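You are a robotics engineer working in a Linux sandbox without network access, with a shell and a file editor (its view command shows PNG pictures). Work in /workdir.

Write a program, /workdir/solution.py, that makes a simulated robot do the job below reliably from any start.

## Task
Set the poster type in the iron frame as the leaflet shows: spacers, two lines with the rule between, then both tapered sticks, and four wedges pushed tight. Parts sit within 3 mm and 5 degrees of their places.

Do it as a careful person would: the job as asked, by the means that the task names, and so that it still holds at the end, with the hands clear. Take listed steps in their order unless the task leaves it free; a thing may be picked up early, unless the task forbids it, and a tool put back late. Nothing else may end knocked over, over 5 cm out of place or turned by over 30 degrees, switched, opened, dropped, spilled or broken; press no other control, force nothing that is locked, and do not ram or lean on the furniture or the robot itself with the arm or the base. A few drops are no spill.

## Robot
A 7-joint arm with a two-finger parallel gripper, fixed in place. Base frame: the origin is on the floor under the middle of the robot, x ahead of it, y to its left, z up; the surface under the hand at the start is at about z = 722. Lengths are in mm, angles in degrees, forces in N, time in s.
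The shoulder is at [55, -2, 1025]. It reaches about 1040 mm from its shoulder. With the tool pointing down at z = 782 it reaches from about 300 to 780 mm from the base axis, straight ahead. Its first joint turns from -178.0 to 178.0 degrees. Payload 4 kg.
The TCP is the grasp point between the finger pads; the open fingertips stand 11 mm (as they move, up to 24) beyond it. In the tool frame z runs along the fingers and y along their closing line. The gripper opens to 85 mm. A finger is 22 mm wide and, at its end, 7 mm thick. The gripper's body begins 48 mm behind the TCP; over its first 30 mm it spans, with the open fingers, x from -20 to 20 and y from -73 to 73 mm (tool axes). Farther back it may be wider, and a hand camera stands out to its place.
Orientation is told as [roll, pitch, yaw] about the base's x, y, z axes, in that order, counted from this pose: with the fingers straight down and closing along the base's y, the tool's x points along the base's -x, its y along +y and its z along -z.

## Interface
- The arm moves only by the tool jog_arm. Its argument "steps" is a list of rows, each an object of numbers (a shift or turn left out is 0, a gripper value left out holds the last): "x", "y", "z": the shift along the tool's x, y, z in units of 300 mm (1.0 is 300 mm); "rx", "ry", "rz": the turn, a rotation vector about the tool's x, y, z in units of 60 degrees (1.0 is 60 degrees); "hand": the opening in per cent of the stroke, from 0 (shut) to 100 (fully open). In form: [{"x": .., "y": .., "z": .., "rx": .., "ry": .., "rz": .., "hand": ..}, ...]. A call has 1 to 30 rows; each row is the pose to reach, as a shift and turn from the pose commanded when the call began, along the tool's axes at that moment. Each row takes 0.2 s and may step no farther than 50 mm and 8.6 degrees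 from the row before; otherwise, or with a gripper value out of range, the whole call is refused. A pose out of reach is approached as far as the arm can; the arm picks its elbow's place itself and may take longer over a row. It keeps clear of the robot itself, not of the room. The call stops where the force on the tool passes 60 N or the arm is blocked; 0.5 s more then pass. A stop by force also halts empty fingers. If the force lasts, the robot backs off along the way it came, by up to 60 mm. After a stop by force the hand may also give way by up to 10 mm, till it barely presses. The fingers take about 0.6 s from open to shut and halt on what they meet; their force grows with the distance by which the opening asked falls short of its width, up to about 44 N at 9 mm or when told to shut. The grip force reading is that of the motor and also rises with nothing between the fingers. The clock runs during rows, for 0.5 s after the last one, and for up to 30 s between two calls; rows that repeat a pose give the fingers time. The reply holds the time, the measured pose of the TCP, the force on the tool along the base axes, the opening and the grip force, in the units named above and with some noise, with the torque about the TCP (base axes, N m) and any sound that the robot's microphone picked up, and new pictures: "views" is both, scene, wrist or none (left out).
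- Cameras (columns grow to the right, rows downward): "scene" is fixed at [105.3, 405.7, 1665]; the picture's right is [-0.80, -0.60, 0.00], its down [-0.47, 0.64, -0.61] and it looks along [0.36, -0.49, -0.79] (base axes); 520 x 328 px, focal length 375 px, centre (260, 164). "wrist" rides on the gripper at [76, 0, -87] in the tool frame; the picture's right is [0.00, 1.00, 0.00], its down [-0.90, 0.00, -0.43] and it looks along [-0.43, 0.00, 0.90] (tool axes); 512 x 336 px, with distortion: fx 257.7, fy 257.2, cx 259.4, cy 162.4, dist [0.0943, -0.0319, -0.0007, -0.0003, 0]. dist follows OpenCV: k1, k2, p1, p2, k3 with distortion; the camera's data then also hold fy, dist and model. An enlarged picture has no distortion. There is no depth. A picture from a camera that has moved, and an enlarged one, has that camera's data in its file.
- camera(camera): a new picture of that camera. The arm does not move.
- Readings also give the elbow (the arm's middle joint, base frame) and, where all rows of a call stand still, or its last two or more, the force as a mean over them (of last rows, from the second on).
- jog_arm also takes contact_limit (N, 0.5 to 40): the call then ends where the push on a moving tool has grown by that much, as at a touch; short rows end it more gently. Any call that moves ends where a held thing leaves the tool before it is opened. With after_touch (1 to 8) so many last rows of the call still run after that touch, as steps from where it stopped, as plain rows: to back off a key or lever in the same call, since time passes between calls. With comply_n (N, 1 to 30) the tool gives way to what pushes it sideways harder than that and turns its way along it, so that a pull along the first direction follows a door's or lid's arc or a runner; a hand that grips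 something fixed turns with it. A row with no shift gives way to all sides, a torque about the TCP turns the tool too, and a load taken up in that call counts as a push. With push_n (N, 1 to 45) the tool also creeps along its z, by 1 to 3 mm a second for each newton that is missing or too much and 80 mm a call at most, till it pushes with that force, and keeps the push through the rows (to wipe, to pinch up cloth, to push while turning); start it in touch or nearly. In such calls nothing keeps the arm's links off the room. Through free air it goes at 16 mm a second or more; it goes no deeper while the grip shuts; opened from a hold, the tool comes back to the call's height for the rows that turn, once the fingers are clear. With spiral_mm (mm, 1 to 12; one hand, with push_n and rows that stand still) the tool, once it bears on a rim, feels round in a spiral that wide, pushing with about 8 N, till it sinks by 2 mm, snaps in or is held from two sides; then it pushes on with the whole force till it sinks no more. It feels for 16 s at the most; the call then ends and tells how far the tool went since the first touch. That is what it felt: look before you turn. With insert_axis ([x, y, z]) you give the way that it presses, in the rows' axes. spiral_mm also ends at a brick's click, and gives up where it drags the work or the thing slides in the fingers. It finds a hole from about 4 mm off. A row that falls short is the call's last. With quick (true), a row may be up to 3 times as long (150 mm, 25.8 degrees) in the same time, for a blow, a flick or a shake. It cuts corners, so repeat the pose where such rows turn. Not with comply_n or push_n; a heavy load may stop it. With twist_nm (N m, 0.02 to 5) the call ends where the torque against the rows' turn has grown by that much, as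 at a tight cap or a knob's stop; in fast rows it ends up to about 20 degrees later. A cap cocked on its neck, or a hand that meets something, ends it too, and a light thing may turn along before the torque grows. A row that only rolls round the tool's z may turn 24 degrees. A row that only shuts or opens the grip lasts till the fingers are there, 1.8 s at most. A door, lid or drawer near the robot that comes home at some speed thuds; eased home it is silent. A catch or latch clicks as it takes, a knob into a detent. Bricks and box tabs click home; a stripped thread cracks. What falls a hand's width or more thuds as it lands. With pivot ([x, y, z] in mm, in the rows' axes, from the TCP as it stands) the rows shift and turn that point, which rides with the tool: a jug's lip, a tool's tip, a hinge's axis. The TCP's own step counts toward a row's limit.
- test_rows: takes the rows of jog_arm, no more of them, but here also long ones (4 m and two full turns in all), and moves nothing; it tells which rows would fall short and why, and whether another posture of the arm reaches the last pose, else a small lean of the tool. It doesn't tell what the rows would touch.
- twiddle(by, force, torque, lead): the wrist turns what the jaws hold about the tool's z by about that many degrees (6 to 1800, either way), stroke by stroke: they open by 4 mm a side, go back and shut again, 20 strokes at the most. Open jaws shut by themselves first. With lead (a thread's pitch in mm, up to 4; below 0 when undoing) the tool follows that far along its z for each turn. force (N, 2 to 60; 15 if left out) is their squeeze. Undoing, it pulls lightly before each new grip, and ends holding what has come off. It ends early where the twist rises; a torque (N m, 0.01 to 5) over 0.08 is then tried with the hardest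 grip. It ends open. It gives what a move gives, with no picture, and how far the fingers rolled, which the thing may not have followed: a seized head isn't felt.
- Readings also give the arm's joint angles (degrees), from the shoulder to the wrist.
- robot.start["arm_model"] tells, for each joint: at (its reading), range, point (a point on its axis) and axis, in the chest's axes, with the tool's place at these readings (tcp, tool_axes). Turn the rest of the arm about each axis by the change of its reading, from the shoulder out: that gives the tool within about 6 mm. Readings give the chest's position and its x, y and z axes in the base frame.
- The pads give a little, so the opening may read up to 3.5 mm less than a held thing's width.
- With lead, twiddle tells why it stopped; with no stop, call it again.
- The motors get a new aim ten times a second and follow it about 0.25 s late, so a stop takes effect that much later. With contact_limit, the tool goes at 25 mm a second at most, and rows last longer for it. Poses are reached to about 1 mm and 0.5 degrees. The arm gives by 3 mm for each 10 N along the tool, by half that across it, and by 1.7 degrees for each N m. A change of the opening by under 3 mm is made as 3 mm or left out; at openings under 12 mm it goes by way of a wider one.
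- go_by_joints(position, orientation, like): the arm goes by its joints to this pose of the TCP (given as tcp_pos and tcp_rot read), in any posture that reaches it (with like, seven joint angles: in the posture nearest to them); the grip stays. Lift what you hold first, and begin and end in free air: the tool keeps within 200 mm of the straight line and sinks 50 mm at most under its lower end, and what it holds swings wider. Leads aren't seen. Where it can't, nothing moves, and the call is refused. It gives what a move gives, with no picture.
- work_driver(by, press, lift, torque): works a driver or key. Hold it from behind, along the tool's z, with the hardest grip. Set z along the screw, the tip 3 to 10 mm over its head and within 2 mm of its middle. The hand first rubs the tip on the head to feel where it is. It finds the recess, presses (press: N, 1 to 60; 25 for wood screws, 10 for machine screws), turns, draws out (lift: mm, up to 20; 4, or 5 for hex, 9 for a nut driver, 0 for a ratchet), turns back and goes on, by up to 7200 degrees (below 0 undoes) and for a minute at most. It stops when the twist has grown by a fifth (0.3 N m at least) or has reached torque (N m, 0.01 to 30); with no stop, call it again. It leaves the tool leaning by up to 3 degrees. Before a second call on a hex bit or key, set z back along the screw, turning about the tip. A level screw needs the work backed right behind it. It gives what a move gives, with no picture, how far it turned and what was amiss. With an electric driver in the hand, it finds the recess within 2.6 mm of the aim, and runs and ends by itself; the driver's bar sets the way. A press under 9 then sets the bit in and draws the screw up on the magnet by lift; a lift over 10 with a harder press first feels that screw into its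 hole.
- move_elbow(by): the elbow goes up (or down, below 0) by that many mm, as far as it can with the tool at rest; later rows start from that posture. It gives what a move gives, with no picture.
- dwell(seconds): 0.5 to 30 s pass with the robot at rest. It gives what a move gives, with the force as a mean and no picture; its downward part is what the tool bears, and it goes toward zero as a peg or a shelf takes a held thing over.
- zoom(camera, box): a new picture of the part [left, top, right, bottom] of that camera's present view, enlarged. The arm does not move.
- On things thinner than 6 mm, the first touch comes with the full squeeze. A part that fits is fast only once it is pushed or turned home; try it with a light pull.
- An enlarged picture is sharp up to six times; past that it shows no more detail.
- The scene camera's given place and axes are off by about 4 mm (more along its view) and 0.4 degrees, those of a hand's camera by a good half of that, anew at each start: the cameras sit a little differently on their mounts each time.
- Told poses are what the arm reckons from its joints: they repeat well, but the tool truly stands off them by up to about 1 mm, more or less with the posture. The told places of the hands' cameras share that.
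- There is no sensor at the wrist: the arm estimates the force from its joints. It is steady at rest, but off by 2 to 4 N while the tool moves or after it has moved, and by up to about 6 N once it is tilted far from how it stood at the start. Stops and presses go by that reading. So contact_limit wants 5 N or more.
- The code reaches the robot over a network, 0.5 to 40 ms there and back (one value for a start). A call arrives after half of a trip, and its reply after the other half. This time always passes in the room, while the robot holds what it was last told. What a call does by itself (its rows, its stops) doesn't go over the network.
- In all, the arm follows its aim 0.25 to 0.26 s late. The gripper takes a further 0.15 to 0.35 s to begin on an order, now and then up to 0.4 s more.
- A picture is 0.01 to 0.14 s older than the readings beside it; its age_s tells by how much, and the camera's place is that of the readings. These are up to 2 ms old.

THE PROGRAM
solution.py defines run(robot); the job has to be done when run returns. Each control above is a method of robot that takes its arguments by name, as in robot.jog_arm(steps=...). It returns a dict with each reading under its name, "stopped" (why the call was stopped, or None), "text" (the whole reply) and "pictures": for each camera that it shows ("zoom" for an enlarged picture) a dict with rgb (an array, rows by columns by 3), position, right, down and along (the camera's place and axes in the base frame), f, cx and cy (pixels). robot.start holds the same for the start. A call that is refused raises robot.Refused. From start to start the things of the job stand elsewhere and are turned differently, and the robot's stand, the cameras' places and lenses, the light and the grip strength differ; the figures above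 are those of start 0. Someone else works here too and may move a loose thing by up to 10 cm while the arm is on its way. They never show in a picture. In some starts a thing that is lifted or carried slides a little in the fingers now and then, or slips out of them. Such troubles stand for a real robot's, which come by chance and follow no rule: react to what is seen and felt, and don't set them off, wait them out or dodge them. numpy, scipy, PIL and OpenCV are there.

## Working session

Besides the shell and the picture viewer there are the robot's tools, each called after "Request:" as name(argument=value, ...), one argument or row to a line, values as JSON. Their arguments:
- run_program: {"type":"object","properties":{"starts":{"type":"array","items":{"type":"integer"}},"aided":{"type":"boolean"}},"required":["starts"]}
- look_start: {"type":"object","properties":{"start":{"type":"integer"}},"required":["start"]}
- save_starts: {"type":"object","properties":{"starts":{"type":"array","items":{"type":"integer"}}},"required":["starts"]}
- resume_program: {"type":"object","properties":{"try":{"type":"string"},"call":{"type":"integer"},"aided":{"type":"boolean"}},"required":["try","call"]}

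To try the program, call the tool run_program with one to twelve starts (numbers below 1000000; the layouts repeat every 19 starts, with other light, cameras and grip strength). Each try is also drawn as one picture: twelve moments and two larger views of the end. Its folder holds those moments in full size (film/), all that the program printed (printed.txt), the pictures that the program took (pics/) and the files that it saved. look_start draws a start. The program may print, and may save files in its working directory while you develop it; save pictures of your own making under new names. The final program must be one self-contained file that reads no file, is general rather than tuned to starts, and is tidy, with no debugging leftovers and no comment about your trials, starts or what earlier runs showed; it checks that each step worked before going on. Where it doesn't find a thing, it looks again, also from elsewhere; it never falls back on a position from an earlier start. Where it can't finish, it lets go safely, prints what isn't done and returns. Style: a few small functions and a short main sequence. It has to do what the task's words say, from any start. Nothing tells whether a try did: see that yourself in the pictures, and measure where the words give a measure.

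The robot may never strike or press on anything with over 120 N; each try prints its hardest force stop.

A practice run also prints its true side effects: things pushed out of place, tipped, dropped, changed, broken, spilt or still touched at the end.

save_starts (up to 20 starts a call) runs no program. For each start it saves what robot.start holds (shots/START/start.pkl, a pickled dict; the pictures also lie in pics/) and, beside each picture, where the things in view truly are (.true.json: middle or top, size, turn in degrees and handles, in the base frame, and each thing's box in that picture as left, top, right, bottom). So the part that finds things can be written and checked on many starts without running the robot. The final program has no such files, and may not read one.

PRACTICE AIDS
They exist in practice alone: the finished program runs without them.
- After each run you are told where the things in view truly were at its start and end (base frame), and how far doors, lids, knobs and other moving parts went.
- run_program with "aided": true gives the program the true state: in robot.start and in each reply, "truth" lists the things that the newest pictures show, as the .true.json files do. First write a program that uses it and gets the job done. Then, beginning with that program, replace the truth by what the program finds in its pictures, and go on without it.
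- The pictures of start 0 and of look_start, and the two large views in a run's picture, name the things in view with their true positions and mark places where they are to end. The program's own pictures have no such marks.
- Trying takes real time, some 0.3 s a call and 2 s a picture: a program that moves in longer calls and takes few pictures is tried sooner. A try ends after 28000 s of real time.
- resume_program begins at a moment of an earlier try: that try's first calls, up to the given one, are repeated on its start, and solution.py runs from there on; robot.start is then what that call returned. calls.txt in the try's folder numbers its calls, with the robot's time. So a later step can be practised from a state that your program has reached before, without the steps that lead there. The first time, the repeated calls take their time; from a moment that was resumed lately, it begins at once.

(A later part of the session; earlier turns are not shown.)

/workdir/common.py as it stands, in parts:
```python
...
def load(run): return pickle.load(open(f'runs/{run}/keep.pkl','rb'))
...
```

```bash
cd /workdir && cat src/e_arm.py src/f_plan.py src/z_debug.py
```

```text
# ---------------------------------------------------------------- the arm

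class Mishap(Exception):
    """A step did not work."""


TOOL = np.diag([-1.0, 1, -1, 1])
WRIST = 309.5
HAND_BALLS = np.array([[0, -48, 55, 28], [0, 48, 55, 28], [0, 0, 110, 48], [0, 0, 170, 48], [0, 0, 240, 52],
                       [0, 0, 310, 58], [-88, 0, 100, 28], [-55, -25, 165, 28], [-55, 25, 165, 28], [48, 0, 115, 28]])


def tip(opening):
    """How far the fingertips stand beyond the TCP."""
    return 11 + 57.15 * (np.sqrt(1 - (opening / 114.3 - 0.1028) ** 2) - 0.767)


def finger_points(opening):
    return np.array([[x, side * (opening / 2 + share * thick), up - tip(opening)]
                     for x in np.linspace(-11, 11, 5) for side in (-1, 1) for share in (0, 0.5, 1)
                     for up, thick in ((0, 7), (7, 11), (12, 12.5), (24, 12.5), (36, 16))])


class Arm:
    def __init__(self, robot):
        self.robot = robot
        self.shoulder = robot.start['chest position'] + np.multiply(robot.start['arm_model']['point'][0], [1, 1, 0])
        self.note(robot.start)
        self.mount = between(self.hand, told_place(robot.start['pictures']['wrist']))

    def note(self, reply):
        self.reply, self.width = reply, reply['width']
        self.hand = pose(*reply['tcp_pos'], *reply['tcp_rot'][::-1])

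    def bearing(self, point):
        return np.degrees(np.arctan2(point[1] - self.shoulder[1], point[0] - self.shoulder[0]))

    def twist(self, hand):
        """The hand's yaw against the arm; the last joint's stop lies at 0 and 360."""
        return (numbers(hand)[3] - self.bearing(hand[:3, 3])) % 360

    def reaches(self, hand):
        wrist = hand[:3, 3] + WRIST * hand[:3, 2] - self.shoulder
        spare = 10 + np.degrees(np.arccos(min(hand[2, 2], 1)))
        return np.linalg.norm(wrist) < 726 and np.hypot(*wrist[:2]) > 235 and spare < self.twist(hand) < 360 - spare

    def leaned(self, hand):
        """The pose, leaned outward as far as it takes to be in reach."""
        bearing = self.bearing(hand[:3, 3])
        for lean in range(0, 45, 5):
            result = pose(*hand[:3, 3], bearing, -lean) @ pose(yaw=numbers(hand)[3] - bearing)
            if np.linalg.norm(result[:3, 3] + WRIST * result[:3, 2] - self.shoulder) < 715:
                break
        return result

    def follow(self, path, opening=None, **options):
        """Runs through the poses; tells whether the call was stopped."""
        rows = []
        for place in path:
            step = between(self.hand @ TOOL, place @ TOOL)
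            values = np.r_[step[:3, 3] / 300, Rotation.from_matrix(step[:3, :3]).as_rotvec(degrees=True) / 60]
            rows.append(dict(zip(('x', 'y', 'z', 'rx', 'ry', 'rz'), values.tolist())))
            if opening is not None:
                rows[-1]['hand'] = float(np.clip(opening / 0.85, 0, 100))
        self.note(self.robot.jog_arm(steps=rows, **options))
        return bool(self.reply['stopped'])

    def line(self, start, target, step):
        """Poses on a straight line to the target that keep the last joint off its stop."""
        first, last = [np.r_[hand[:3, 3], self.twist(hand), numbers(hand)[4:]] for hand in (start, target)]
        count = int(max(np.linalg.norm((last - first)[:3]) / step, 1) + 0.999)
        while True:
            rows = np.linspace(first, last, count + 1)
            rows[:, 3] += np.degrees(np.unwrap(np.radians(self.bearing(rows.T))))
            if np.linalg.norm(np.diff(rows[:, 3:], axis=0), axis=1).max() < 7.5:
                return list(poses(rows[1:]))
            count += 1

    def glide(self, target, opening=None, step=40):
        """Moves through free air."""
        while True:
            path = self.line(self.hand, target, step)
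            if self.follow(path[:20] if len(path) > 20 else path + [target] * 2, opening):
                raise Mishap('the arm met something on its way')
            if len(path) <= 20:
                break
        if np.linalg.norm(self.hand[:3, 3] - target[:3, 3]) > 6:
            raise Mishap('the arm fell short')

    def settle(self, target):
        """Takes out what a long move has left over."""
        if np.linalg.norm(self.hand[:3, 3] - target[:3, 3]) > 0.4:
            self.follow([target] * 2)

    def arrive(self, target, opening=None):
        self.glide(target, opening)
        self.settle(target)

    def feel(self, target, force=6):
        """Moves slowly until the target or a touch; tells whether it touched."""
        step = max(3, np.linalg.norm(self.hand[:3, 3] - target[:3, 3]) / 26)
        return self.follow(self.line(self.hand, target, step) + [target] * 2, contact_limit=force)

    def fingers(self, opening):
        self.follow([self.hand] * 3, opening)

    def unwind(self, target):
        """Goes to a high pose by the joints, ending with the elbow up."""
        like = [self.bearing(target[:3, 3]), 20, 0, 90, 0, 70, self.twist(target) - 180]
        self.note(self.robot.go_by_joints(position=target[:3, 3].tolist(), orientation=numbers(target)[:2:-1].tolist(),
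                                          like=[float(angle) for angle in like]))
        self.fingers(85)

    def look(self, camera='wrist'):
        data = self.robot.camera(camera=camera)['pictures'][camera]
        return Picture(data, self.hand, self.mount) if camera == 'wrist' else Picture(data)


# ---------------------------------------------------------------- the leaflet's layout

# In the frame's axes: from the middle of its floor, x to the right and y away from the robot.
LEFT, RIGHT, AWAY, NEAR = np.array([[-1.0, 0, 0], [1, 0, 0], [0, 1, 0], [0, -1, 0]])
UP = np.array([0, 0, 1.0])
SLANT = np.degrees(np.arctan2(11.5, 161))


@dataclass
class Slot:
    kind: str
    home: np.ndarray    # where the part ends
    entry: np.ndarray   # where it is let down, with room for the fingers
    grip: np.ndarray    # the middle of the fingertips, in the part's axes
    touch: np.ndarray   # the way to its neighbour, felt while it is held
    push: np.ndarray    # the way it is pushed home
    tips: float         # the height of the fingertips in that push


def spot(right, down, yaw=0):
    """A pose measured from the frame's far left corner."""
    return pose(right - 105, 83 - down, 0, yaw)


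def shifted(place, shift):
    return pose(*shift) @ place


def line_slots(letters, down):
    slots, right = [], 15
    for kind in letters:
        width = np.ptp(SHAPES[kind].outline[:, 0])
        home = spot(right + width / 2, down)
        slots.append(Slot(kind, home, shifted(home, (6, -16)), pose(max(0, 15 - width / 2), 0, 7), LEFT, AWAY, 13.5))
        right += width
    return slots


def bar_slot(kind, home, touch, push):
    return Slot(kind, home, shifted(home, -6 * touch - 17 * push), pose(z=6), touch, push, 2)


def stick_slot(corner, side):
    """corner: where the wide end meets the type, with x along the type; side: 1 if the frame is toward +y, else -1."""
    home = corner @ pose(yaw=-side * SLANT) @ pose(80.5, side * 15)
    entry = corner @ pose(0.3, side * 40, 0, side * SLANT) @ pose(80.5, -side * 15)
    return Slot('stick', home, entry, pose(-8, 0, 13), None, -side * corner[:3, 1], 13.5)


def wedge_slot(kind, corner, side, along):
    half = np.ptp(SHAPES[kind].outline[:, 1]) / 2 - 1.5
    home = corner @ pose(along, side * (43 - half), 0, 180 + side * -SLANT)
    entry = shifted(home, 11 * corner[:3, 0] + 2 * side * corner[:3, 1])
    return Slot(kind, home, entry, pose(0, -side * (15.5 - half), 13, 90), -side * corner[:3, 1], -corner[:3, 0], 13.5)


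SIDE, FOOT = (spot(167, 2, -90), 1), (spot(2, 123, 0), -1)
SLOTS = [bar_slot('long spacer', spot(83.5, 7.5), LEFT, AWAY), bar_slot('short spacer', spot(7.5, 69, 90), AWAY, LEFT),
         *line_slots('YALC', 40), bar_slot('rule', spot(91, 69), LEFT, AWAY), *line_slots('KNI&', 98),
         stick_slot(*SIDE), stick_slot(*FOOT),
         wedge_slot('narrow wedge', *SIDE, 42.5), wedge_slot('narrow wedge', *FOOT, 42.5),
         wedge_slot('wide wedge', *SIDE, 116), wedge_slot('wide wedge', *FOOT, 116)]
LOCKS = [(*SIDE, 11, 13, 15), (*FOOT, 12, 14, 16)]  # corner, side and the slots of its stick, narrow and wide wedge


# ======== development logging (not part of the final program)
import pickle as _pk, traceback as _tb, time as _tm
np.set_printoptions(suppress=True, precision=1, linewidth=250)
_LOG = []; _PICS = []; _S = {'n': 0, 'stack': [], 'shop': None}
def _log(*a): _LOG.append('  ' * len(_S['stack']) + ' '.join(str(x) for x in a))
def _fr(p):
    sh = _S['shop']
    return numbers(between(sh.frame, p) if sh is not None and sh.frame is not None else p)
def _show(x):
    if isinstance(x, np.ndarray) and x.shape == (4, 4): return str(_fr(x))
    if isinstance(x, Slot): return x.kind
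    if isinstance(x, Grip): return f'Grip({_fr(x.hand)} held={numbers(x.held)} w={x.width:.1f} o={x.opening:.0f} {x.final})'
    if isinstance(x, (list, tuple)): return '[' + ','.join(_show(y) for y in x[:6]) + ']'
    if isinstance(x, (float, np.floating)): return '%.2f' % x
    if isinstance(x, (str, int, np.ndarray, bool)) or x is None: return str(x)
    return ''
def _trace(name, args=True):
    if name not in globals(): return
    f = globals()[name]
    def g(*a, **k):
        if a and isinstance(a[0], Shop): _S['shop'] = a[0]
        _log('>', name, *[_show(x) for x in a if args]); _S['stack'].append(name)
        try: r = f(*a, **k)
        except Exception as e:
            _S['stack'].pop(); _log('!', name, repr(e)); raise
        _S['stack'].pop()
        if r is not None: _log('<', name, _show(r))
        if name == 'inspect': _log('  miss', *[f'{SLOTS[i].kind[:4]}{np.r_[-miss(a[0], i)[:2], numbers(between(a[0].frame @ SLOTS[i].home, a[0].placed[i]))[3]]}' for i in a[0].placed])
        if name == 'survey': _log('  loose', *[f'{k_}{_fr(p)[[0,1,3]]}' for k_, p in a[0].loose], 'leaflet', _fr(a[0].leaflet))
        if name == 'push': _log('  felt', miss(a[0], a[1])[:2])
        return r
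    globals()[name] = g
for _n in 'find_frame feel_floor measure_frame survey approach take check_hold put_aside put_in push inspect set_part tighten recover seat pinch drive bites lock_up'.split(): _trace(_n, _n not in ('bites','pinch'))
_trace('calibrate', False)
class _Spy:
    def __init__(s, robot): s._r = robot; s.start = robot.start; s.Refused = robot.Refused
    def __getattr__(s, name):
        def call(**k):
            r = getattr(s._r, name)(**k); _S['n'] += 1
            h = pose(*r['tcp_pos'], *r['tcp_rot'][::-1]) if 'tcp_pos' in r else None
            if name == 'camera':
                sh = _S['shop']
                _PICS.append(dict(n=_S['n'], stack=list(_S['stack']), data=r['pictures'][k['camera']], truth=r.get('truth'), hand=_S.get('h'), load=sh and sh.load and sh.load.held.copy(), placed=sh and dict(sh.placed),
                                  loose=sh and list(sh.loose), leaflet=sh and sh.leaflet, frame=sh and sh.frame, mount=sh and sh.arm.mount))
                _log(f"#{_S['n']} pic {len(_PICS) - 1}")
            else:
                _S['h'] = h
                extra = [f'{a}={b}' for a, b in r.items() if a.startswith('out of') or 'sound' in a or 'heard' in a]
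                _log(f"#{_S['n']} t={r['clock']:.0f} {name[:4]}{len(k.get('steps', []))} {k.get('contact_limit', '')}", _fr(h), 'F', r.get('mean force', r['wrist_force']),
                     'w', r['width'], r['grasp_force'], 'j3', r['joint angles'][2], 'j7', r['joint angles'][6], 'e', int(r['elbow'][2]), (r['stopped'] or '').replace('the force on the tool changed by as much as was asked', 'TOUCH@').split('@')[0], *extra)
            return r
        return call
_run = run
def run(robot):
    t0 = _tm.time()
    try: _run(_Spy(robot))
    except Exception: print(_tb.format_exc()[-700:])
    sh = _S['shop']
    print('calls', _S['n'], 'pics', len(_PICS), 'real', int(_tm.time() - t0))
    open('log.txt', 'w').write('\n'.join(_LOG))
    _pk.dump(dict(pics=_PICS, frame=sh.frame, placed=sh.placed, loose=sh.loose, leaflet=sh.leaflet, mount=sh.arm.mount), open('keep.pkl', 'wb'))
```

```bash
cd /workdir && cat src/g_job.py
```

```text
# ---------------------------------------------------------------- finding things

STONE_HEIGHT = 24
CARRY = 72  # the TCP's height over the frame's floor on its ways
SEARCH_ORDER = ['stick', 'wide wedge', 'narrow wedge', '&', 'N', 'K', 'C', 'A', 'Y', 'L', 'I',
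                'long spacer', 'rule', 'short spacer']


class Shop:
    """The arm, and what is known of the things on the table."""

    def __init__(self, robot):
        self.arm = Arm(robot)
        self.frame = self.leaflet = None
        self.loose = []     # (kind, pose)
        self.placed = {}    # index of the slot: pose
        self.load = None    # the grip in which a part is held

    def on_table(self, x=0, y=0, yaw=0):
        return self.frame @ pose(x, y, -STONE_HEIGHT, yaw)

    def fixtures(self):
        return ([(STONE, self.on_table()), (LEAFLET, self.leaflet)] + [(wall, self.frame) for wall in WALLS]
                + [(SHAPES[SLOTS[index].kind], place) for index, place in self.placed.items()])

    def obstacles(self, but):
        return self.fixtures() + [(SHAPES[kind], place) for kind, place in self.loose
                                  if np.linalg.norm(place[:3, 3] - but[:3, 3]) > 12]

    def raised(self, hand):
        return shifted(hand, UP * (self.frame[2, 3] + CARRY - hand[2, 3]))


def find_frame(arm):
    """The frame's rough pose: found by the scene camera, confirmed by the hand's."""
    floor = pose(300, 0, 722 + STONE_HEIGHT)
    for aside in (None, -60, 110):
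        if aside is not None:
            arm.unwind(pose(*arm.shoulder, aside) @ pose(380, 0, 30, 180))
        score, frame = match([arm.look('scene')], FRAME, floor, (1200, 1400), 5.0)[0]
        if score < 0.55:
            continue
        if frame[:3, 1] @ (frame[:3, 3] - arm.shoulder) < 0:
            frame = frame @ pose(yaw=180)
        arm.unwind(frame @ pose(0, -20, 280, 270))
        score, frame = match([arm.look()], FRAME, frame, (120, 120), 1.5, range(-8, 9))[0]
        if score > 0.6:
            return frame
    raise Mishap('the frame was not found')


def feel_floor(arm, frame):
    arm.glide(frame @ pose(0, 0, tip(0) + 14, 270), 0)
    if not arm.feel(shifted(arm.hand, -24 * UP)):
        raise Mishap("the frame's floor was not felt")
    return shifted(frame, UP * (arm.hand[2, 3] - tip(0) - frame[2, 3]))


def rivets_in(picture, frame, doubt):
    """(picture, rivet, where it seems to be) for each rivet that shows."""
    fits = [(rivet, *fit(picture, RIVET, pose(*point), (doubt, doubt)))
            for rivet, point in enumerate(apply(frame, RIVETS)) if picture.worth(point) > 0.1]
    return [(picture, rivet, place[:3, 3]) for rivet, score, place in fits if score > 0.5]


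def measure_frame(shop):
    """Finds the frame exactly, and the hand camera's true mount with it, from the rivets seen from three sides."""
    arm = shop.arm
    frame = feel_floor(arm, find_frame(arm))
    pictures = []
    for yaw, side in ((180, 113), (270, 91), (360, 113)):
        for back, height in ((30 + side, 84), (30 - side, 84), (55 - side, 220)):
            arm.glide(frame @ pose(yaw=yaw) @ pose(back, 0, height), 85)
            pictures.append(arm.look())
    for doubt in (10, 4):
        sightings = [sighting for picture in pictures for sighting in rivets_in(picture, frame, doubt)]
        arm.mount, frame, error = calibrate(sightings, arm.mount, frame)
        for picture in pictures:
            picture.place = picture.hand @ arm.mount
    if len(sightings) < 12 or error > 1:
        raise Mishap("the frame's rivets were not measured")
    shop.frame = frame


def recognise(pictures, kind, centre, size, taken=(), count=1):
    """(score, pose) of the things of a kind that seem to stand within `size` around `centre`."""
    shape, found = SHAPES[kind], []
    length = np.ptp(shape.outline)
    for likeness, place in match(pictures, shape, centre, size, count=count, taken=taken):
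        picture = max(pictures, key=lambda p: p.worth(apply(place, shape.corners)).mean())
        turns = (0, 180) if kind == 'N' else (0,)
        doubt = (2 + length / 20, 4, 0, 250 / length)
        contrast, place = max((fit(picture, shape, place @ pose(yaw=turn), doubt) for turn in turns), key=lambda f: f[0])
        found.append((likeness + contrast, place))
    return [(score, place) for score, place in found if score > (1.2 if len(kind) == 1 else 0.9)]


def sweep(shop, side):
    """Pictures of the whole table, looking toward the right (side 0) or the left (side 1)."""
    arm, pictures = shop.arm, []
    for x in np.linspace(-470, 370, 7)[::1 - 2 * side]:
        arm.glide(arm.leaned(shop.frame @ pose(x, 20 - 50 * side, 250, 180 * side)), 85)
        pictures.append(arm.look())
    return pictures


def survey(shop):
    """Finds all that is not yet placed. The table is seen from two sides, as things may glare from one."""
    sweeps = sweep(shop, 0), sweep(shop, 1)
    score, leaflet = match(sweeps[0] + sweeps[1], LEAFLET, shop.on_table(0, 200), (400, 160))[0]
    if score > 0.6:
        shop.leaflet = leaflet
    if shop.leaflet is None:
        raise Mishap('the leaflet was not found')
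    wanted = [slot.kind for index, slot in enumerate(SLOTS) if index not in shop.placed]
    shop.loose, taken = [], shop.fixtures()
    for kind in sorted(set(wanted), key=SEARCH_ORDER.index):
        found = [sighting for pictures in sweeps
                 for sighting in recognise(pictures, kind, shop.on_table(-40, 40), (1140, 600), taken, wanted.count(kind) + 1)]
        for _, place in sorted(found, key=lambda f: -f[0]):
            if kind in wanted and clearance(place[None, :3, 3], taken) > 6:
                wanted.remove(kind)
                shop.loose.append((kind, place))
                taken.append((SHAPES[kind], place))


# ---------------------------------------------------------------- taking parts

def leaflet_room(shop, path, balls=HAND_BALLS):
    return (clearance(apply(np.array(path), balls[:, :3]), [(LEAFLET, shop.leaflet)]) - balls[:, 3]).min()


def in_front(shop, hand):
    """The pose drawn back to in front of the leaflet, with the same twist."""
    point = hand[:3, 3] - shop.frame[:3, 1] * max(0, between(shop.frame, hand)[1, 3] - 10)
    return pose(*point, shop.arm.twist(hand) + shop.arm.bearing(point), *numbers(hand)[4:])


def travel(shop, target, opening=None):
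    """Goes over the things to the target, round the leaflet where it is in the way."""
    arm = shop.arm
    balls = np.r_[HAND_BALLS, [[-60, 0, -20, 30], [60, 0, -20, 30]]]
    leave, enter = in_front(shop, arm.hand), in_front(shop, target)
    for route in ([target], [leave, target], [enter, target], [leave, enter, target]):
        path = [hand for start, end in zip([arm.hand] + route, route) for hand in arm.line(start, end, 20)]
        if leaflet_room(shop, path, balls) > 15:
            break
    for stop in route:
        arm.glide(stop, opening)


@dataclass
class Grip:
    hand: np.ndarray
    held: np.ndarray  # the part's pose in the hand
    width: float
    opening: float
    final: bool       # the part can go from this grip into its slot


def width_at(shape, grip):
    """The width of a part between fingers that stand at `grip`."""
    if abs(grip[0, 0]) < 0.5:
        return np.ptp(shape.outline[:, 0])
    return 2 * np.interp(grip[0, 3] - 11, *shape.outline[[3, 2]].T)


def hover(shop, hand):
    return hand @ pose(z=(shop.frame[2, 3] + CARRY - hand[2, 3]) / hand[2, 2])


def flips(kind):
    return (0, 180) if kind in STRIPS + ('I',) else (0,)


def grip_choices(shop, slot):
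    """(cost, fingertips' pose in the part's axes, final) for the ways to take a part; the cheapest first."""
    shape, choices = SHAPES[slot.kind], []
    for flip, turn in itertools.product(flips(slot.kind), (0, 180)):
        twist = shop.arm.twist(shop.frame @ slot.entry @ slot.grip @ pose(yaw=turn))
        if 12 < twist < 348:
            choices.append((abs(twist - 180) / 60, pose(yaw=flip) @ slot.grip @ pose(yaw=turn), True))
    long = np.ptp(shape.outline) > 60
    for x, yaw in itertools.product((0, -30, 30) if long else (0,), range(0, 360, 180 if long else 90)):
        choices.append((26 + abs(x) / 4, pose(x, 0, 13.5, yaw), False))
        for pitch in range(-50, 51, 5):
            low = 4 + 11 * abs(np.sin(np.radians(pitch)))
            choices.append((20 + abs(pitch) / 3 + abs(x) / 4, pose(x, 0, low, yaw, pitch), False))
    return sorted(choices, key=lambda choice: choice[0])


def choose_grip(shop, slot, place):
    """The cost and the best grip for a part that stands at `place`."""
    arm, obstacles, best = shop.arm, shop.obstacles(but=place), (np.inf, None)
    for cost, tips, final in grip_choices(shop, slot):
        width = width_at(SHAPES[slot.kind], tips)
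        centred = place @ tips @ pose(z=tip(width))
        if cost > best[0] or not all(map(arm.reaches, (centred, hover(shop, centred), shop.raised(centred)))):
            continue
        for extra, spare, aside in ((0, 14, 0), (3, 7, 0), (12, 32, -13), (12, 32, 13)):
            hand = centred @ pose(0, aside)
            ways = [hand, hover(shop, hand)] + arm.line(shop.raised(hand), in_front(shop, shop.raised(hand)), 20)
            room = min(leaflet_room(shop, ways), (apply(hand, HAND_BALLS[:, :3])[:, 2] - HAND_BALLS[:, 3]).min() - place[2, 3] - 20)
            gap = clearance(apply(hand, finger_points(width + spare)), obstacles).min()
            total = cost + extra + abs(arm.twist(hand) - 180) / 60 + 12 * max(0, 3 - gap) + 4 * max(0, 12 - room)
            if total < best[0] and gap > -4 and room > -5:
                best = total, Grip(hand, between(centred, place), width, width + spare, final)
    return best


def approach(shop, slot):
    """Goes over a part for the slot and measures it from close by; gives the grip for it."""
    plans = [(*choose_grip(shop, slot, place), index) for index, (kind, place) in enumerate(shop.loose) if kind == slot.kind]
    _, grip, index = min(plans, key=lambda plan: plan[0], default=(0, None, 0))
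    for _ in range(3):
        if grip is None:
            break
        above = hover(shop, grip.hand)
        travel(shop, above, 85)
        found = recognise([shop.arm.look()], slot.kind, shop.loose[index][1], (50, 50))
        if not found:
            break
        shop.loose[index] = slot.kind, found[0][1]
        grip = choose_grip(shop, slot, found[0][1])[1]
        if grip and np.abs(numbers(between(above, hover(shop, grip.hand)))).max() < 12:
            del shop.loose[index]
            return grip
    raise Mishap('it was not found where it can be taken')


def take(shop, slot):
    """Lifts a part for the slot."""
    arm, grip = shop.arm, approach(shop, slot)
    arm.arrive(grip.hand @ pose(z=24 / grip.hand[2, 2]), grip.opening)
    if arm.feel(grip.hand):
        raise Mishap('a finger met something')
    arm.fingers(0)
    if not -5 < arm.width - grip.width < 2:
        arm.fingers(grip.opening)
        raise Mishap('the grip missed')
    grip.held[[0, 2], 3] += between(arm.hand, grip.hand)[[0, 2], 3]
    shop.load = grip
    arm.glide(shop.raised(arm.hand), step=20)


def holds(shop):
    return shop.load is not None and shop.arm.width > shop.load.width - 5


def check_hold(shop, kind):
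    """Measures whether and how far the part has slid in the fingers."""
    arm, held = shop.arm, shop.load.held
    if not holds(shop):
        raise Mishap('it slipped out')
    picture, axes = arm.look(), abs(held[:3, :3])
    still = fit(picture, SHAPES[kind], arm.hand @ held, (0.7, 0.7, 0.7, 0.7))
    slid = fit(picture, SHAPES[kind], arm.hand @ held, (*(6, 1, 5) @ axes, 1.5, *6 * axes[1, 1::-1]))
    if slid[0] > still[0] + 0.06:
        shop.load.held = between(arm.hand, slid[1])
    return still[0], slid[0], numbers(between(arm.hand, slid[1])) - numbers(held)


def let_go(shop, spare):
    arm = shop.arm
    arm.fingers(shop.load.width + spare)
    shop.load = None
    arm.glide(shop.raised(arm.hand), step=20)


def free_spots(shop, slot):
    """Poses on the table where the part that is held can be set down and taken again for its slot."""
    arm, grip, options = shop.arm, shop.load, []
    obstacles = shop.obstacles(but=arm.hand)
    body = np.r_[np.array(rim(SHAPES[slot.kind].outline, 10, 10))[:, :3],
                 apply(np.linalg.inv(grip.held), finger_points(grip.width + 12))]
    for x, y, yaw in itertools.product(range(-460, 461, 30), range(-190, 91, 30), range(0, 360, 30)):
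        place = shop.on_table(x, y, yaw)
        hand = place @ np.linalg.inv(grip.held)
        if arm.reaches(hand) and arm.reaches(shop.raised(hand)):
            gap = clearance(apply(place, body), obstacles).min()
            way = np.linalg.norm(hand[:2, 3] - arm.hand[:2, 3])
            options.append((way / 20 + abs(arm.twist(hand) - 180) / 20 - min(gap, 35), place))
    for _, place in sorted(options, key=lambda option: option[0]):
        cost, regrip = choose_grip(shop, slot, place)
        if cost < 9 and np.linalg.norm(regrip.hand[:2, 3] - arm.shoulder[:2]) < 660:
            yield place


def put_aside(shop, slot):
    """Sets the part down on a free spot nearby."""
    arm, tried = shop.arm, []
    for place in free_spots(shop, slot):
        if any(np.linalg.norm(place[:3, 3] - other[:3, 3]) < 100 for other in tried):
            continue
        hand = place @ np.linalg.inv(shop.load.held)
        travel(shop, shop.raised(hand))
        arm.glide(shifted(hand, 30 * UP))
        if not arm.feel(shifted(hand, -0.5 * UP)) or arm.hand[2, 3] < hand[2, 3] + 13:
            shop.loose.append((slot.kind, place))
            return let_go(shop, 12)
        tried.append(place)
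        arm.glide(shop.raised(hand), step=20)
    raise Mishap('there was no free spot to set it down')


# ---------------------------------------------------------------- setting parts

def level(place):
    return pose(*numbers(place)[:4])


def let_down(shop, slot):
    """Lowers the part at its entry till it hangs just over the floor, or over the frame's wall if it is a wedge."""
    arm, grip, entry = shop.arm, shop.load, shop.frame @ slot.entry
    grip.held = min((grip.held @ pose(yaw=flip) for flip in flips(slot.kind)), key=lambda held: (
        np.linalg.norm(np.linalg.inv(held)[:2, 3] - slot.grip[:2, 3]) > 3, abs(arm.twist(entry @ np.linalg.inv(held)) - 180)))
    travel(shop, shop.raised(level(entry @ np.linalg.inv(grip.held))))
    check_hold(shop, slot.kind)
    height = 14.5 if 'wedge' in slot.kind else 2.5
    for nudge in (0, 2, -2, 4, -4):
        hand = level(entry @ np.linalg.inv(grip.held)) @ pose(nudge)
        arm.arrive(shifted(hand, 28 * UP))
        if not arm.feel(shifted(hand, height * UP)):
            return hand[2, 3]
        if arm.hand[2, 3] < hand[2, 3] + 9:
            arm.glide(shifted(arm.hand, 2.5 * UP))
            return hand[2, 3]
    raise Mishap('it met something on its way down')


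def put_in(shop, slot):
    """Sets the part into the frame beside its neighbour; gives its pose there."""
    arm, axes = shop.arm, shop.frame[:3, :3]
    floor = let_down(shop, slot)
    if slot.touch is not None:
        arm.feel(shifted(arm.hand, 14 * axes @ slot.touch))
    if arm.feel(shifted(arm.hand, (floor - 0.5 - arm.hand[2, 3]) * UP)) and arm.hand[2, 3] > floor + 9:
        raise Mishap('it did not reach the floor')
    if 'wedge' in slot.kind:
        missing = (shop.frame @ slot.home - arm.hand @ shop.load.held)[:3, 3] @ axes @ slot.push
        arm.feel(shifted(arm.hand, missing * axes @ (slot.push - 0.17 * slot.touch)))
    if not holds(shop):
        raise Mishap('it slipped out')
    place = level(arm.hand @ shop.load.held)
    place[2, 3] = shop.frame[2, 3]
    let_go(shop, 4.5)
    return place


def rear(kind, place, ahead):
    """How far behind its middle a part meets the shut fingers."""
    points = np.array(rim(SHAPES[kind].outline, 0, 1))[:, :3] @ place[:3, :3].T
    return -(points @ ahead)[abs(points @ np.cross(UP, ahead)) < 7].min()


def front(arm, ahead):
    """Where the edge of the shut fingertips stands along the way ahead."""
    return apply(arm.hand, [[0, 0, 3 - tip(0)]])[0] @ ahead + 11


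def reach_down(shop, tips, width, opening):
    """Lowers the fingers so that their tips stand at a pose once they are shut to `width`."""
    arm = shop.arm
    hand = min((tips @ pose(0, 0, tip(width), turn) for turn in (0, 180)), key=lambda hand: abs(arm.twist(hand) - 180))
    travel(shop, shop.raised(hand), opening)
    arm.arrive(shifted(hand, (shop.frame[2, 3] + 26 - tips[2, 3]) * UP))
    if arm.feel(hand):
        raise Mishap('the fingers found no room')
    arm.settle(hand)


def push(shop, index, way):
    """Pushes a part with the edge of the shut fingers till it is stopped, and notes where that was."""
    arm, slot, place = shop.arm, SLOTS[index], shop.placed[index]
    ahead, home = shop.frame[:3, :3] @ way, shop.frame @ slot.home
    goal = home[:3, 3] @ ahead - rear(slot.kind, home, ahead)
    start = place[:3, 3] - (rear(slot.kind, place, ahead) + 13.5) * ahead + slot.tips * UP
    reach_down(shop, pose(*start, np.degrees(np.arctan2(ahead[1], ahead[0]))), 0, 0)
    arm.feel(shifted(arm.hand, (goal - front(arm, ahead) + 14) * ahead))
    offset = (place - home)[:3, 3]
    shop.placed[index] = shifted(home, offset + (front(arm, ahead) - goal - offset @ ahead) * ahead)
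    arm.follow([shifted(arm.hand, -2.5 * ahead)] * 2)
    arm.glide(shop.raised(arm.hand), step=20)


def inspect(shop, view=pose(0, 15, 170, 270), indices=None):
    """Measures the parts in the frame anew; strips only along their length, as they are felt across it."""
    travel(shop, shop.frame @ view, 85)
    picture, scores = shop.arm.look(), []
    shop.picture = picture
    for index in indices or list(shop.placed):
        kind = SLOTS[index].kind
        score, shop.placed[index] = fit(picture, SHAPES[kind], shop.placed[index], (3,) if kind in STRIPS else (3, 3, 0, 3))
        scores.append(score)
    return np.array(scores) * 100


def miss(shop, index):
    """The shift from a part to its place, in the frame's axes."""
    return (SLOTS[index].home - between(shop.frame, shop.placed[index]))[:3, 3]


def seat(shop, index):
    """Pushes a part home till it is seen to be there."""
    slot = SLOTS[index]
    ways = [way for way in (slot.push, slot.touch) if way is not None]
    for _ in range(4):
        way = max(ways, key=lambda way: miss(shop, index) @ way)
        if miss(shop, index) @ way < 1.5:
            return
        push(shop, index, way)
        inspect(shop)
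    raise Mishap('it does not go home')


def set_part(shop, index):
    slot = SLOTS[index]
    if index not in shop.placed:
        take(shop, slot)
        if not shop.load.final:
            put_aside(shop, slot)
            take(shop, slot)
        shop.placed[index] = put_in(shop, slot)
    if 'wedge' in slot.kind:
        inspect(shop)
    else:
        seat(shop, index)


# ---------------------------------------------------------------- locking up

# A lock is tight where its wedges and its stick have gone against each other past the leaflet's places, where they
# only just touch. Each goes half of that way, so that all stay within their places' tolerance.
BITE = 1.5


def bites(shop, lock):
    """How far the stick, the narrow wedge and the wide wedge have gone past their places."""
    corner, side, *parts = lock
    inspect(shop, corner @ pose(65, side * 25, 110), parts)
    picture = shop.picture
    shop.placed[parts[0]] = fit(picture, STICK_END, shop.placed[parts[0]], (4,))[1]
    return np.array([miss(shop, index) @ corner[:3, 0] for index in parts]) * [-1, 1, 1]


def pinch(shop, corner, side):
    """Pushes the narrow wedge tight with one finger while the other keeps the stick from sliding along with it."""
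    arm, width = shop.arm, 62.4 - 2 * BITE
    reach_down(shop, shop.frame @ corner @ pose(33.5, side * 34.3, 13.2, 90), width, width + 16)
    for opening in width - 3.2 * np.arange(1, 6):
        arm.follow([arm.hand], opening)
        if arm.width < width + 0.7:
            break
    arm.fingers(width + 9)
    arm.glide(shop.raised(arm.hand), step=20)


def drive(shop, index):
    """Takes a wedge by its ends and pushes it on, a little harder each time, till it is as far in as it may go."""
    arm, slot = shop.arm, SLOTS[index]
    ahead = shop.frame[:3, :3] @ slot.push
    goal = (shop.frame @ slot.home @ slot.grip)[:3, 3] @ ahead + BITE
    reach_down(shop, shifted(shop.frame @ slot.home, -(miss(shop, index) @ slot.push) * ahead) @ slot.grip, 42, 52)
    arm.fingers(0)
    for gain in (1, 1.5, 2, 2, 2):
        missing = goal - apply(arm.hand, [[0, 0, 3 - tip(42)]])[0] @ ahead
        if abs(missing) < 0.4 or abs(np.dot(arm.reply['wrist_force'], ahead)) > 25:
            break
        arm.follow([shifted(arm.hand, np.clip(gain * missing, -4, 4) * ahead)] * 2)
    arm.fingers(52)
    arm.glide(shop.raised(arm.hand), step=20)


def tighten(shop, lock, least):
    """Works on a lock where it needs it; tells whether it was tight already."""
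    corner, side, _, narrow_slot, wide_slot = lock
    stick, narrow, wide = bites(shop, lock)
    if narrow > 2.4:
        drive(shop, narrow_slot)
    elif stick + narrow < least or stick < -0.5:
        pinch(shop, corner, side)
    elif stick + wide < least or wide > 2.4:
        drive(shop, wide_slot)
    else:
        return True
    return False


def lock_up(shop):
    """Tightens the two locks in turn, as each slackens the other."""
    for least in np.linspace(2.2, 0.8, 10):
        if all([tighten(shop, lock, least) for lock in LOCKS]):
            return
    raise Mishap('the wedges do not stay tight')


# ---------------------------------------------------------------- the job

def recover(shop, slot):
    """Frees the hand after a mishap and looks again for what is still to be set."""
    shop.arm.glide(shop.raised(shop.arm.hand), step=20)
    if holds(shop):
        put_aside(shop, slot)
    shop.load = None
    inspect(shop)
    survey(shop)


def run(robot):
    shop = Shop(robot)
    measure_frame(shop)
    survey(shop)
    for index, slot in enumerate(SLOTS):
        for attempt in range(3):
            try:
                set_part(shop, index)
                break
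            except Mishap as mishap:
                print(f'{slot.kind}: {mishap}')
                recover(shop, slot)
        else:
            return
    lock_up(shop)
    inspect(shop)
```

```bash
cd /workdir && cat common.py ed.py resume.py body1.py lk.sh t_drop.py t_slide.py; ls runs
```

```text
import pickle,time,sys,glob
from sol import *
from mont import mont
np.set_printoptions(suppress=True,precision=2,linewidth=200)
KIND={'brass rule':'rule','tapered stick':'stick','ampersand block':'&'}
def kind(n): return KIND.get(n) or (n.split()[1].upper() if n.startswith('letter') else n)
def tpose(q): return pose(q['centre'][0],q['centre'][1],q['foot_top_z'][0],q['yaw'])
def draw(p,shape,place,im=None,col=(0,255,255),scale=1):
    if im is None: im=cv2.resize(np.clip(p.image,0,255).astype('u1'),None,fx=scale,fy=scale)
    for u in p.pixels(apply(place,shape.edges[shape.edges[:,2]>0,:3])): cv2.circle(im,(int((u[0]+.5)*scale),int((u[1]+.5)*scale)),0,col,-1)
    return im
def alltruth(d):
    T=[]
    for t,r in [('',d['start'])]+d['keep']:
        for q in r.get('truth',[]):
            k=kind(q['name'])
            if k in SHAPES and not any(k==a and np.linalg.norm(b[:2,3]-q['centre'][:2])<3 for a,b in T): T.append((k,tpose(q)))
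    return T
def load(run): return pickle.load(open(f'runs/{run}/keep.pkl','rb'))
def pic_of(d,i): p=d['pics'][i]; return Picture(p['data'],p['hand'],d['mount'])
class FakeArm(Arm):
    def __init__(s,hand=None): s.shoulder=np.array([60.,0,1024.7]); s.hand=hand
def shop_of(d,i):
    p=d['pics'][i]; sh=Shop.__new__(Shop); sh.arm=FakeArm(p['hand']); sh.frame=d['frame']; sh.leaflet=p['leaflet'] if p['leaflet'] is not None else d['leaflet']
    sh.loose=list(p['loose']); sh.placed=dict(p['placed']); sh.load=None; return sh
import re
class Src:
    def __init__(s,name): s.name='/workdir/src/'+name; s.t=open(s.name).read()
    def sub(s,a,b):
        assert s.t.count(a)==1,(s.t.count(a),a)
        s.t=s.t.replace(a,b); s.save()
    def func(s,name,new):
        i=re.search(r'^def '+name+r'\(',s.t,re.M).start()
        m=re.compile(r'\n\n\n(?=\S)').search(s.t,i); j=m.start() if m else len(s.t.rstrip('\n'))
        s.t=s.t[:i]+new.strip('\n')+s.t[j:] if new.strip() else s.t[:i]+s.t[j+3:]
        s.save()
    def save(s): open(s.name,'w').write(s.t)
"""usage: resume.py RUN PIC BODYFILE -> solution.py that goes on from that picture"""
import sys,pickle,base64,os
run,i,body=sys.argv[1],int(sys.argv[2]),open(sys.argv[3]).read()
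d=pickle.load(open(f'runs/{run}/keep.pkl','rb')); p=d['pics'][i]
st=dict(frame=p['frame'],mount=p['mount'],leaflet=p['leaflet'],loose=p['loose'],placed=p['placed'],hand=p['hand'])
os.system('./build.sh')
src=open('sol.py').read()+f'''
import pickle as _p, base64 as _b
_ST=_p.loads(_b.b64decode({base64.b64encode(pickle.dumps(st))!r}))
def _restore(robot):
    shop=Shop.__new__(Shop); arm=shop.arm=Arm.__new__(Arm); arm.robot=robot; arm.shoulder=np.array([55.,-2,1024.7]); arm.mount=_ST['mount']
    arm.note(robot.dwell(seconds=0.5))
    shop.frame,shop.leaflet,shop.loose,shop.placed,shop.load=_ST['frame'],_ST['leaflet'],_ST['loose'],_ST['placed'],None
    _S['shop']=shop
    return shop
'''+body+open('src/z_debug.py').read()
open('solution.py','w').write(src); print('call',p['n'],p['stack'])
def run(robot):
    shop=_restore(robot)
    for i in (13,14,15,16): set_part(shop,i)
    lock_up(shop); inspect(shop)
awk '/> lock_up/{p=1} p' runs/$1/log.txt | sed 's/j3.*e [0-9]* //' | grep -v "pic \|inspect\|miss long\|jog_[12][0-9]\|w 8[45]\.\|> bites\| 7[0-9]\.[0-9]* .*\] F\|w 7[45]\." | cut -c1-130
from common import *
import re
for run in sys.argv[1:]:
    d=load(run); F=d['frame']; log=open(f'runs/{run}/log.txt').read().split('\n')
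    for li,l in enumerate(log):
        if l.startswith('! set_part'):
            idx=int([x for x in log[:li] if x.startswith('> set_part')][-1].split()[-1]); k=SLOTS[idx].kind
            last=[x for x in log[:li] if re.search(r'#\d+ t=',x)][-1]; n=int(re.search(r'#(\d+)',last).group(1))
            def seen(ps):
                out=[]
                for p in ps:
                    for q in p['truth'] or []:
                        if kind(q['name'])==k:
                            t=np.r_[numbers(between(F,tpose(q)))[:4],q['foot_top_z'][1]-q['foot_top_z'][0]].round(0)
                            if not any(np.abs(t-o).max()<2 for o in out): out.append(t)
                return out
            before=seen([p for p in d['pics'] if p['n']<n and 'approach' in p['stack']][-1:]); after=seen([p for p in d['pics'] if p['n']>n][:15])
            print(run,k,l[18:40],'hand',re.search(r'\[.*?\]',last).group(0)[:24],'before',*before,'after',*after)
from common import *
import re
for run in sys.argv[1:]:
    d=load(run); log=open(f'runs/{run}/log.txt').read()
    res=re.findall(r'> check_hold  (.*)\n.*pic (\d+)\n.*check_hold \[([\d.]+),([\d.]+),\[(.*?)\]\]',log)
    for k,i,a,b,v in res:
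        p=d['pics'][int(i)]; est=p['hand']@p['load']
        T=[q for q in p['truth'] if kind(q['name'])==k]
        q=min(T,key=lambda q:np.linalg.norm(np.array(q['centre'])-est[:3,3]))
        h=q['size'][2]
        dv=apply(np.linalg.inv(p['hand']),[q['centre']])[0]-apply(p['load'],[[0,0,h/2]])[0]
        v=np.array(v.split(),float); v[3]=(v[3]+180)%360-180
        if np.abs(dv).max()>1.6 or q['tilt']>1 or float(b)>float(a)+0.06: print(run[4:],k,'truth',dv.round(1),'tilt',q['tilt'],'| fit',a,b,v)
    j=[float(x) for x in re.findall(r'j3 (\S+)',log)]; print(run,'j3',min(j),max(j))
002_start1
003_start0
004_start0
005_start0
006_start0
007_start0
009_start0
009_start10
009_start11
009_start15
009_start2
009_start20
009_start22
009_start27
009_start33
009_start5
009_start6
009_start7
010_start0
011_start5
012_start5
013_start38
013_start41
013_start52
013_start54
014_start52
015_start52
016_start52
017_start100
017_start101
017_start102
017_start103
017_start104
017_start105
017_start106
017_start107
017_start108
017_start109
017_start110
017_start111
```

View /workdir/start0/pics/000_scene.png

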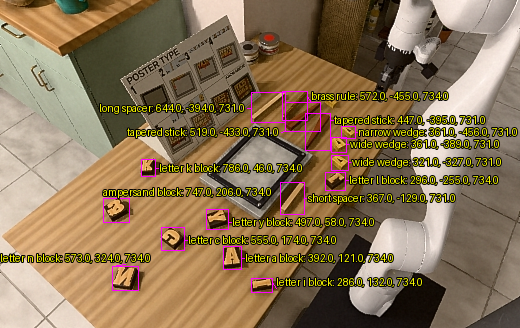

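```bash
cd /workdir && cp -r src src_v3 && python t_drop.py $(cd runs; ls -d 017* 013*) 2>&1 | cut -c1-220; python - <<'E'
import pickle
d=pickle.load(open('runs/017_start100/keep.pkl','rb'))
print(d['pics'][14]['truth'][:2])
E
python t_slide.py $(cd runs; ls -d 017*) | cut -c1-150
```

```text
013_start38 rule 'it was not found wher hand [ -0.7  14.8 169.8 -90.  before [301.  60. -24.   1.  23.] after [301.  60. -24.   1.  23.] [-10.  -3.  42.   0.  25.] [-15.  14.   0.   0.  23.]
013_start38 K 'it was not found wher hand [ -0.1  14.2 170.4 -90.2 before [-200.  273.  -24.  130.   23.] after [-200.  273.  -24.  130.   23.]
013_start38 K 'it was not found wher hand [368.9 -29.6 249.3 179.9 before [-200.  273.  -24.  130.   23.] after [-200.  273.  -24.  130.   23.] [-221.   80.  -24.    0.   23.] [-67. -31.  44.   0.  24.] [-73. -16.   0.  
013_start54 Y 'it was not found wher hand [  0.2  15.4 169.8 -89.9 before [-270.  241.  -23.  106.   23.] after [-270.  241.  -23.  106.   23.]
013_start54 Y 'it was not found wher hand [-470.2  -29.8  249.7 -1 before [-270.  241.  -23.  106.   23.] after [-270.  241.  -23.  106.   23.]
013_start54 Y 'it was not found wher hand [-470.3   20.4  249.6    before [-270.  241.  -23.  106.   23.] after [-270.  241.  -23.  106.   23.]
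017_start100 Y 'the grip missed') hand [  21.8 -186.5    4.4 -1 before [  22. -187.  -24. -176.   23.] after [  92. -158.  -24. -178.   23.]
017_start101 Y 'the arm met something hand [-346.4 -143.    71.3    before [-347. -142.  -24. -164.   23.] after [-348. -142.  -24. -164.   23.]
017_start101 Y 'the arm met something hand [-347.  -141.2   72.8    before [-348. -142.  -24. -164.   23.] after [-344. -156.  -24. -112.   23.]
017_start101 wide wedge 'the arm met something hand [  82.6 -217.9   72.3 -1 before [  83. -218.  -24.  -77.   19.] [ 257. -138.  -24.   68.   19.] after [  78. -216.  -24.  -62.   19.] [ 257. -138.  -24.   68.   19.]
017_start102 A 'the arm met something hand [-152.1  -42.4   70.6  - before [-343. -148.  -24.  -84.   23.] after [-211.  -63.  -24.   -2.   23.]
017_start102 & 'the arm met something hand [-259.6  163.6   71.8    before [-259.  163.  -24. -136.   23.] after [-265.  155.  -24. -151.   23.]
017_start102 stick 'the grip missed') hand [ 253.4   -2.4   13.5 -1 before [262.  -3. -24.   2.  19.] [ 72.  -1.   0. -94.  19.] after [312.  58. -24.   2.  19.] [ 72.  -1.   0. -94.  19.]
017_start103 rule 'the arm met something hand [ 261.9   40.3   72.6 -1 before [262.  40. -24.   4.  23.] after [262.  42. -24.   5.  23.]
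017_start104 L 'the grip missed') hand [-324.8 -189.8    4.4  - before [-325. -190.  -24.  133.   23.] after [-330. -123.  -24.  134.   23.]
017_start104 stick 'the arm met something hand [ 304.3    3.9   71.6 -1 before [312.   5. -24.  10.  19.] [ 72.  -0.   0. -94.  19.] after [309.  10. -24.  13.  19.] [ 72.  -0.   0. -94.  19.]
017_start106 long spacer 'the arm met something hand [ 83.7  74.1  73.  178.  before [306. 112. -24.  -1.  19.] after [157.  49. -24.  47.  65.]
017_start106 short spacer 'the fingers found no  hand [-97.4 -55.1  30.3 -90.2 before [-226. -131.  -24.  -10.   19.] after [-97.  13.  -0. -90.  19.]
017_start108 Y 'the arm fell short') hand [-88.8 -18.   70.7 -32.3 before [-191. -188.  -23. -149.   23.] after [-160. -188.  -23.  -60.   23.]
017_start110 Y 'the arm met something hand [-396.4  -61.4   71.6    before [-495.  -88.  -24.  -11.   23.] after [-468.  -93.  -24.  -29.   23.]
017_start111 Y 'the arm met something hand [-310.3 -129.7   72.4  - before [-310. -130.  -25.  150.   23.] after [-300. -123.  -25.  138.   23.]
[{'name': 'long spacer', 'centre': [607.0, -291.0, 731.0], 'size': [167.0, 15.0, 19.0], 'yaw': -87.0, 'tilt': 0, 'foot_top_z': [722.0, 741.0]}, {'name': 'short spacer', 'centre': [389.0, 279.0, 731.0], 'size': [108.0, 15.0, 19.0], 'yaw': -120.0, 'tilt': 0, 'foot_top_z': [722.0, 741.0]}]
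start100 long spacer truth [ 0.6 -0.3 -2.3] tilt 0 | fit 0.49 0.56 [ 0.6 -0.  -4.5 -0.1 -1.6 -0. ]
start100 narrow wedge truth [-102.7  153.4  -35.1] tilt 0 | fit 0.49 0.53 [ 2.  -0.2 -2.4 -0.4  0.  -1.9]
017_start100 j3 -32.8 32.2
start101 Y truth [-0.1  0.4 -5.2] tilt 1 | fit 0.17 0.77 [-0.4  0.  -5.5  0.4  2.1  0. ]
start101 L truth [-0.2  0.1 -1.8] tilt 0 | fit 0.70 0.73 [-1.  -0.  -1.8  0.9  2.8  0. ]
start101 & truth [-0.6  0.  -4. ] tilt 1 | fit 0.45 0.81 [-0.2  0.  -4.2  0.1  0.1 -0. ]
start101 stick truth [-3.9  0.1 -0.5] tilt 1 | fit 0.42 0.57 [-3.4 -0.1 -0.2  0.1 -0.1  0. ]
start101 narrow wedge truth [-217.8  235.9  -61. ] tilt 0 | fit 0.61 0.71 [ 0.4 -0.  -4.3  0.3  0.  -4. ]
start101 wide wedge truth [ 0.7 -0.2 -0.4] tilt 0 | fit 0.58 0.64 [ 1.7  0.  -3.  -0.2  0.   2.1]
017_start101 j3 -78.6 29.5
start102 Y truth [-0.6 -0.2 -4. ] tilt 0 | fit 0.25 0.75 [-1.4 -0.  -3.6  0.6  1.7  0. ]
start102 C truth [-0.  -0.6 -4.5] tilt 1 | fit 0.59 0.81 [ 0.1 -0.  -4.1 -0.1  1.1 -0. ]
start102 K truth [-0.1  0.1 -1.8] tilt 0 | fit 0.72 0.73 [ 0.1  0.  -2.5  0.  -0.7  0. ]
start102 narrow wedge truth [-105.1  153.9  -34.9] tilt 0 | fit 0.54 0.59 [ 1.5 -0.2 -3.  -0.2  0.   4.3]
017_start102 j3 -91.0 31.4
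start103 L truth [-0.7 -0.6 -4.1] tilt 0 | fit 0.46 0.72 [ 0.3 -0.1 -4.2 -0.1  0.6  0. ]
start103 narrow wedge truth [ 228.1 -234.1  -60.9] tilt 0 | fit 0.56 0.58 [ 0.6 -0.1 -2.4 -0.2  0.   2.9]
017_start103 j3 -40.0 29.7
start104 short spacer truth [ 0.4  0.  -0.1] tilt 0 | fit 0.51 0.59 [ 0.6 -0.8 -4.5  0.1  5.4  0. ]
start104 N truth [-0.7 -0.7 -3.3] tilt 0 | fit 0.37 0.74 [-0.5 -0.3 -3.6  0.   0.3 -0. ]
start104 I truth [ 0.3  0.1 -2.7] tilt 2 | fit 0.59 0.63 [-0.9 -0.3 -2.4 -0.5 -3.2  0. ]
start104 narrow wedge truth [-103.3  153.8  -34.8] tilt 0 | fit 0.54 0.56 [ 1.1 -0.4 -2.4 -0.3  0.  -2.4]
017_start104 j3 -35.5 36.2
017_start105 j3 -15.9 32.1
start106 long spacer truth [ 0.1  0.7 -0.2] tilt 179 | fit 0.61 0.61 [ 0.7 -0.4 -0.9 -0.2  0.1  0. ]
start106 A truth [-0.4 -0.5 -2. ] tilt 1 | fit 0.79 0.80 [ 0.3 -0.3 -2.4 -0.3 -0.3  0. ]
start106 & truth [-0.5 -0.2 -9.1] tilt 2 | fit 0.07 0.81 [-0.2 -0.4 -8.  -0.1 -1.3 -0. ]
start106 narrow wedge truth [-103.1  152.8  -37. ] tilt 0 | fit 0.59 0.61 [ 1.5 -0.3 -2.7 -0.6  0.  -1.7]
017_start106 j3 -76.4 30.6
start107 short spacer truth [-0.1 -0.1  1.1] tilt 0 | fit 0.50 0.60 [ 0.6  0.  -4.3  0.2  5.7  0. ]
start107 narrow wedge truth [-104.   153.8  -37.3] tilt 0 | fit 0.60 0.62 [ 1.5  0.2 -3.1 -0.4  0.  -1.7]
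017_start107 j3 -36.8 32.0
017_start108 j3 -106.4 45.0
017_start109 j3 -0.3 45.1
start110 short spacer truth [ 0.8 -0.  -1. ] tilt 0 | fit 0.51 0.59 [ 0.4 -0.5 -4.8  0.   5.3  0. ]
start110 A truth [-0.  -0.5 -2.3] tilt 0 | fit 0.78 0.79 [-0.  -0.  -2.2 -0.1  0.7  0. ]
start110 & truth [-0.1 -0.1 -3.8] tilt 0 | fit 0.47 0.74 [-0.1  0.  -4.1  0.2 -0.   0. ]
start110 narrow wedge truth [-103.   153.6  -35.3] tilt 0 | fit 0.57 0.59 [ 0.9 -0.1 -2.6 -0.5  0.  -2.2]
017_start110 j3 -54.7 31.5
start111 short spacer truth [ 1.3 -0.2 -1.5] tilt 1 | fit 0.48 0.55 [ 1.1 -0.1 -5.1 -0.1  6.2  0. ]
start111 C truth [-0.7  0.5 -8.3] tilt 1 | fit 0.16 0.76 [-1.1  0.3 -7.2  0.1 -2.7  0. ]
start111 narrow wedge truth [-101.8  153.   -37. ] tilt 0 | fit 0.32 0.57 [ 0.8  0.2 -5.7 -0.2  0.   0.6]
017_start111 j3 -40.2 44.9
```

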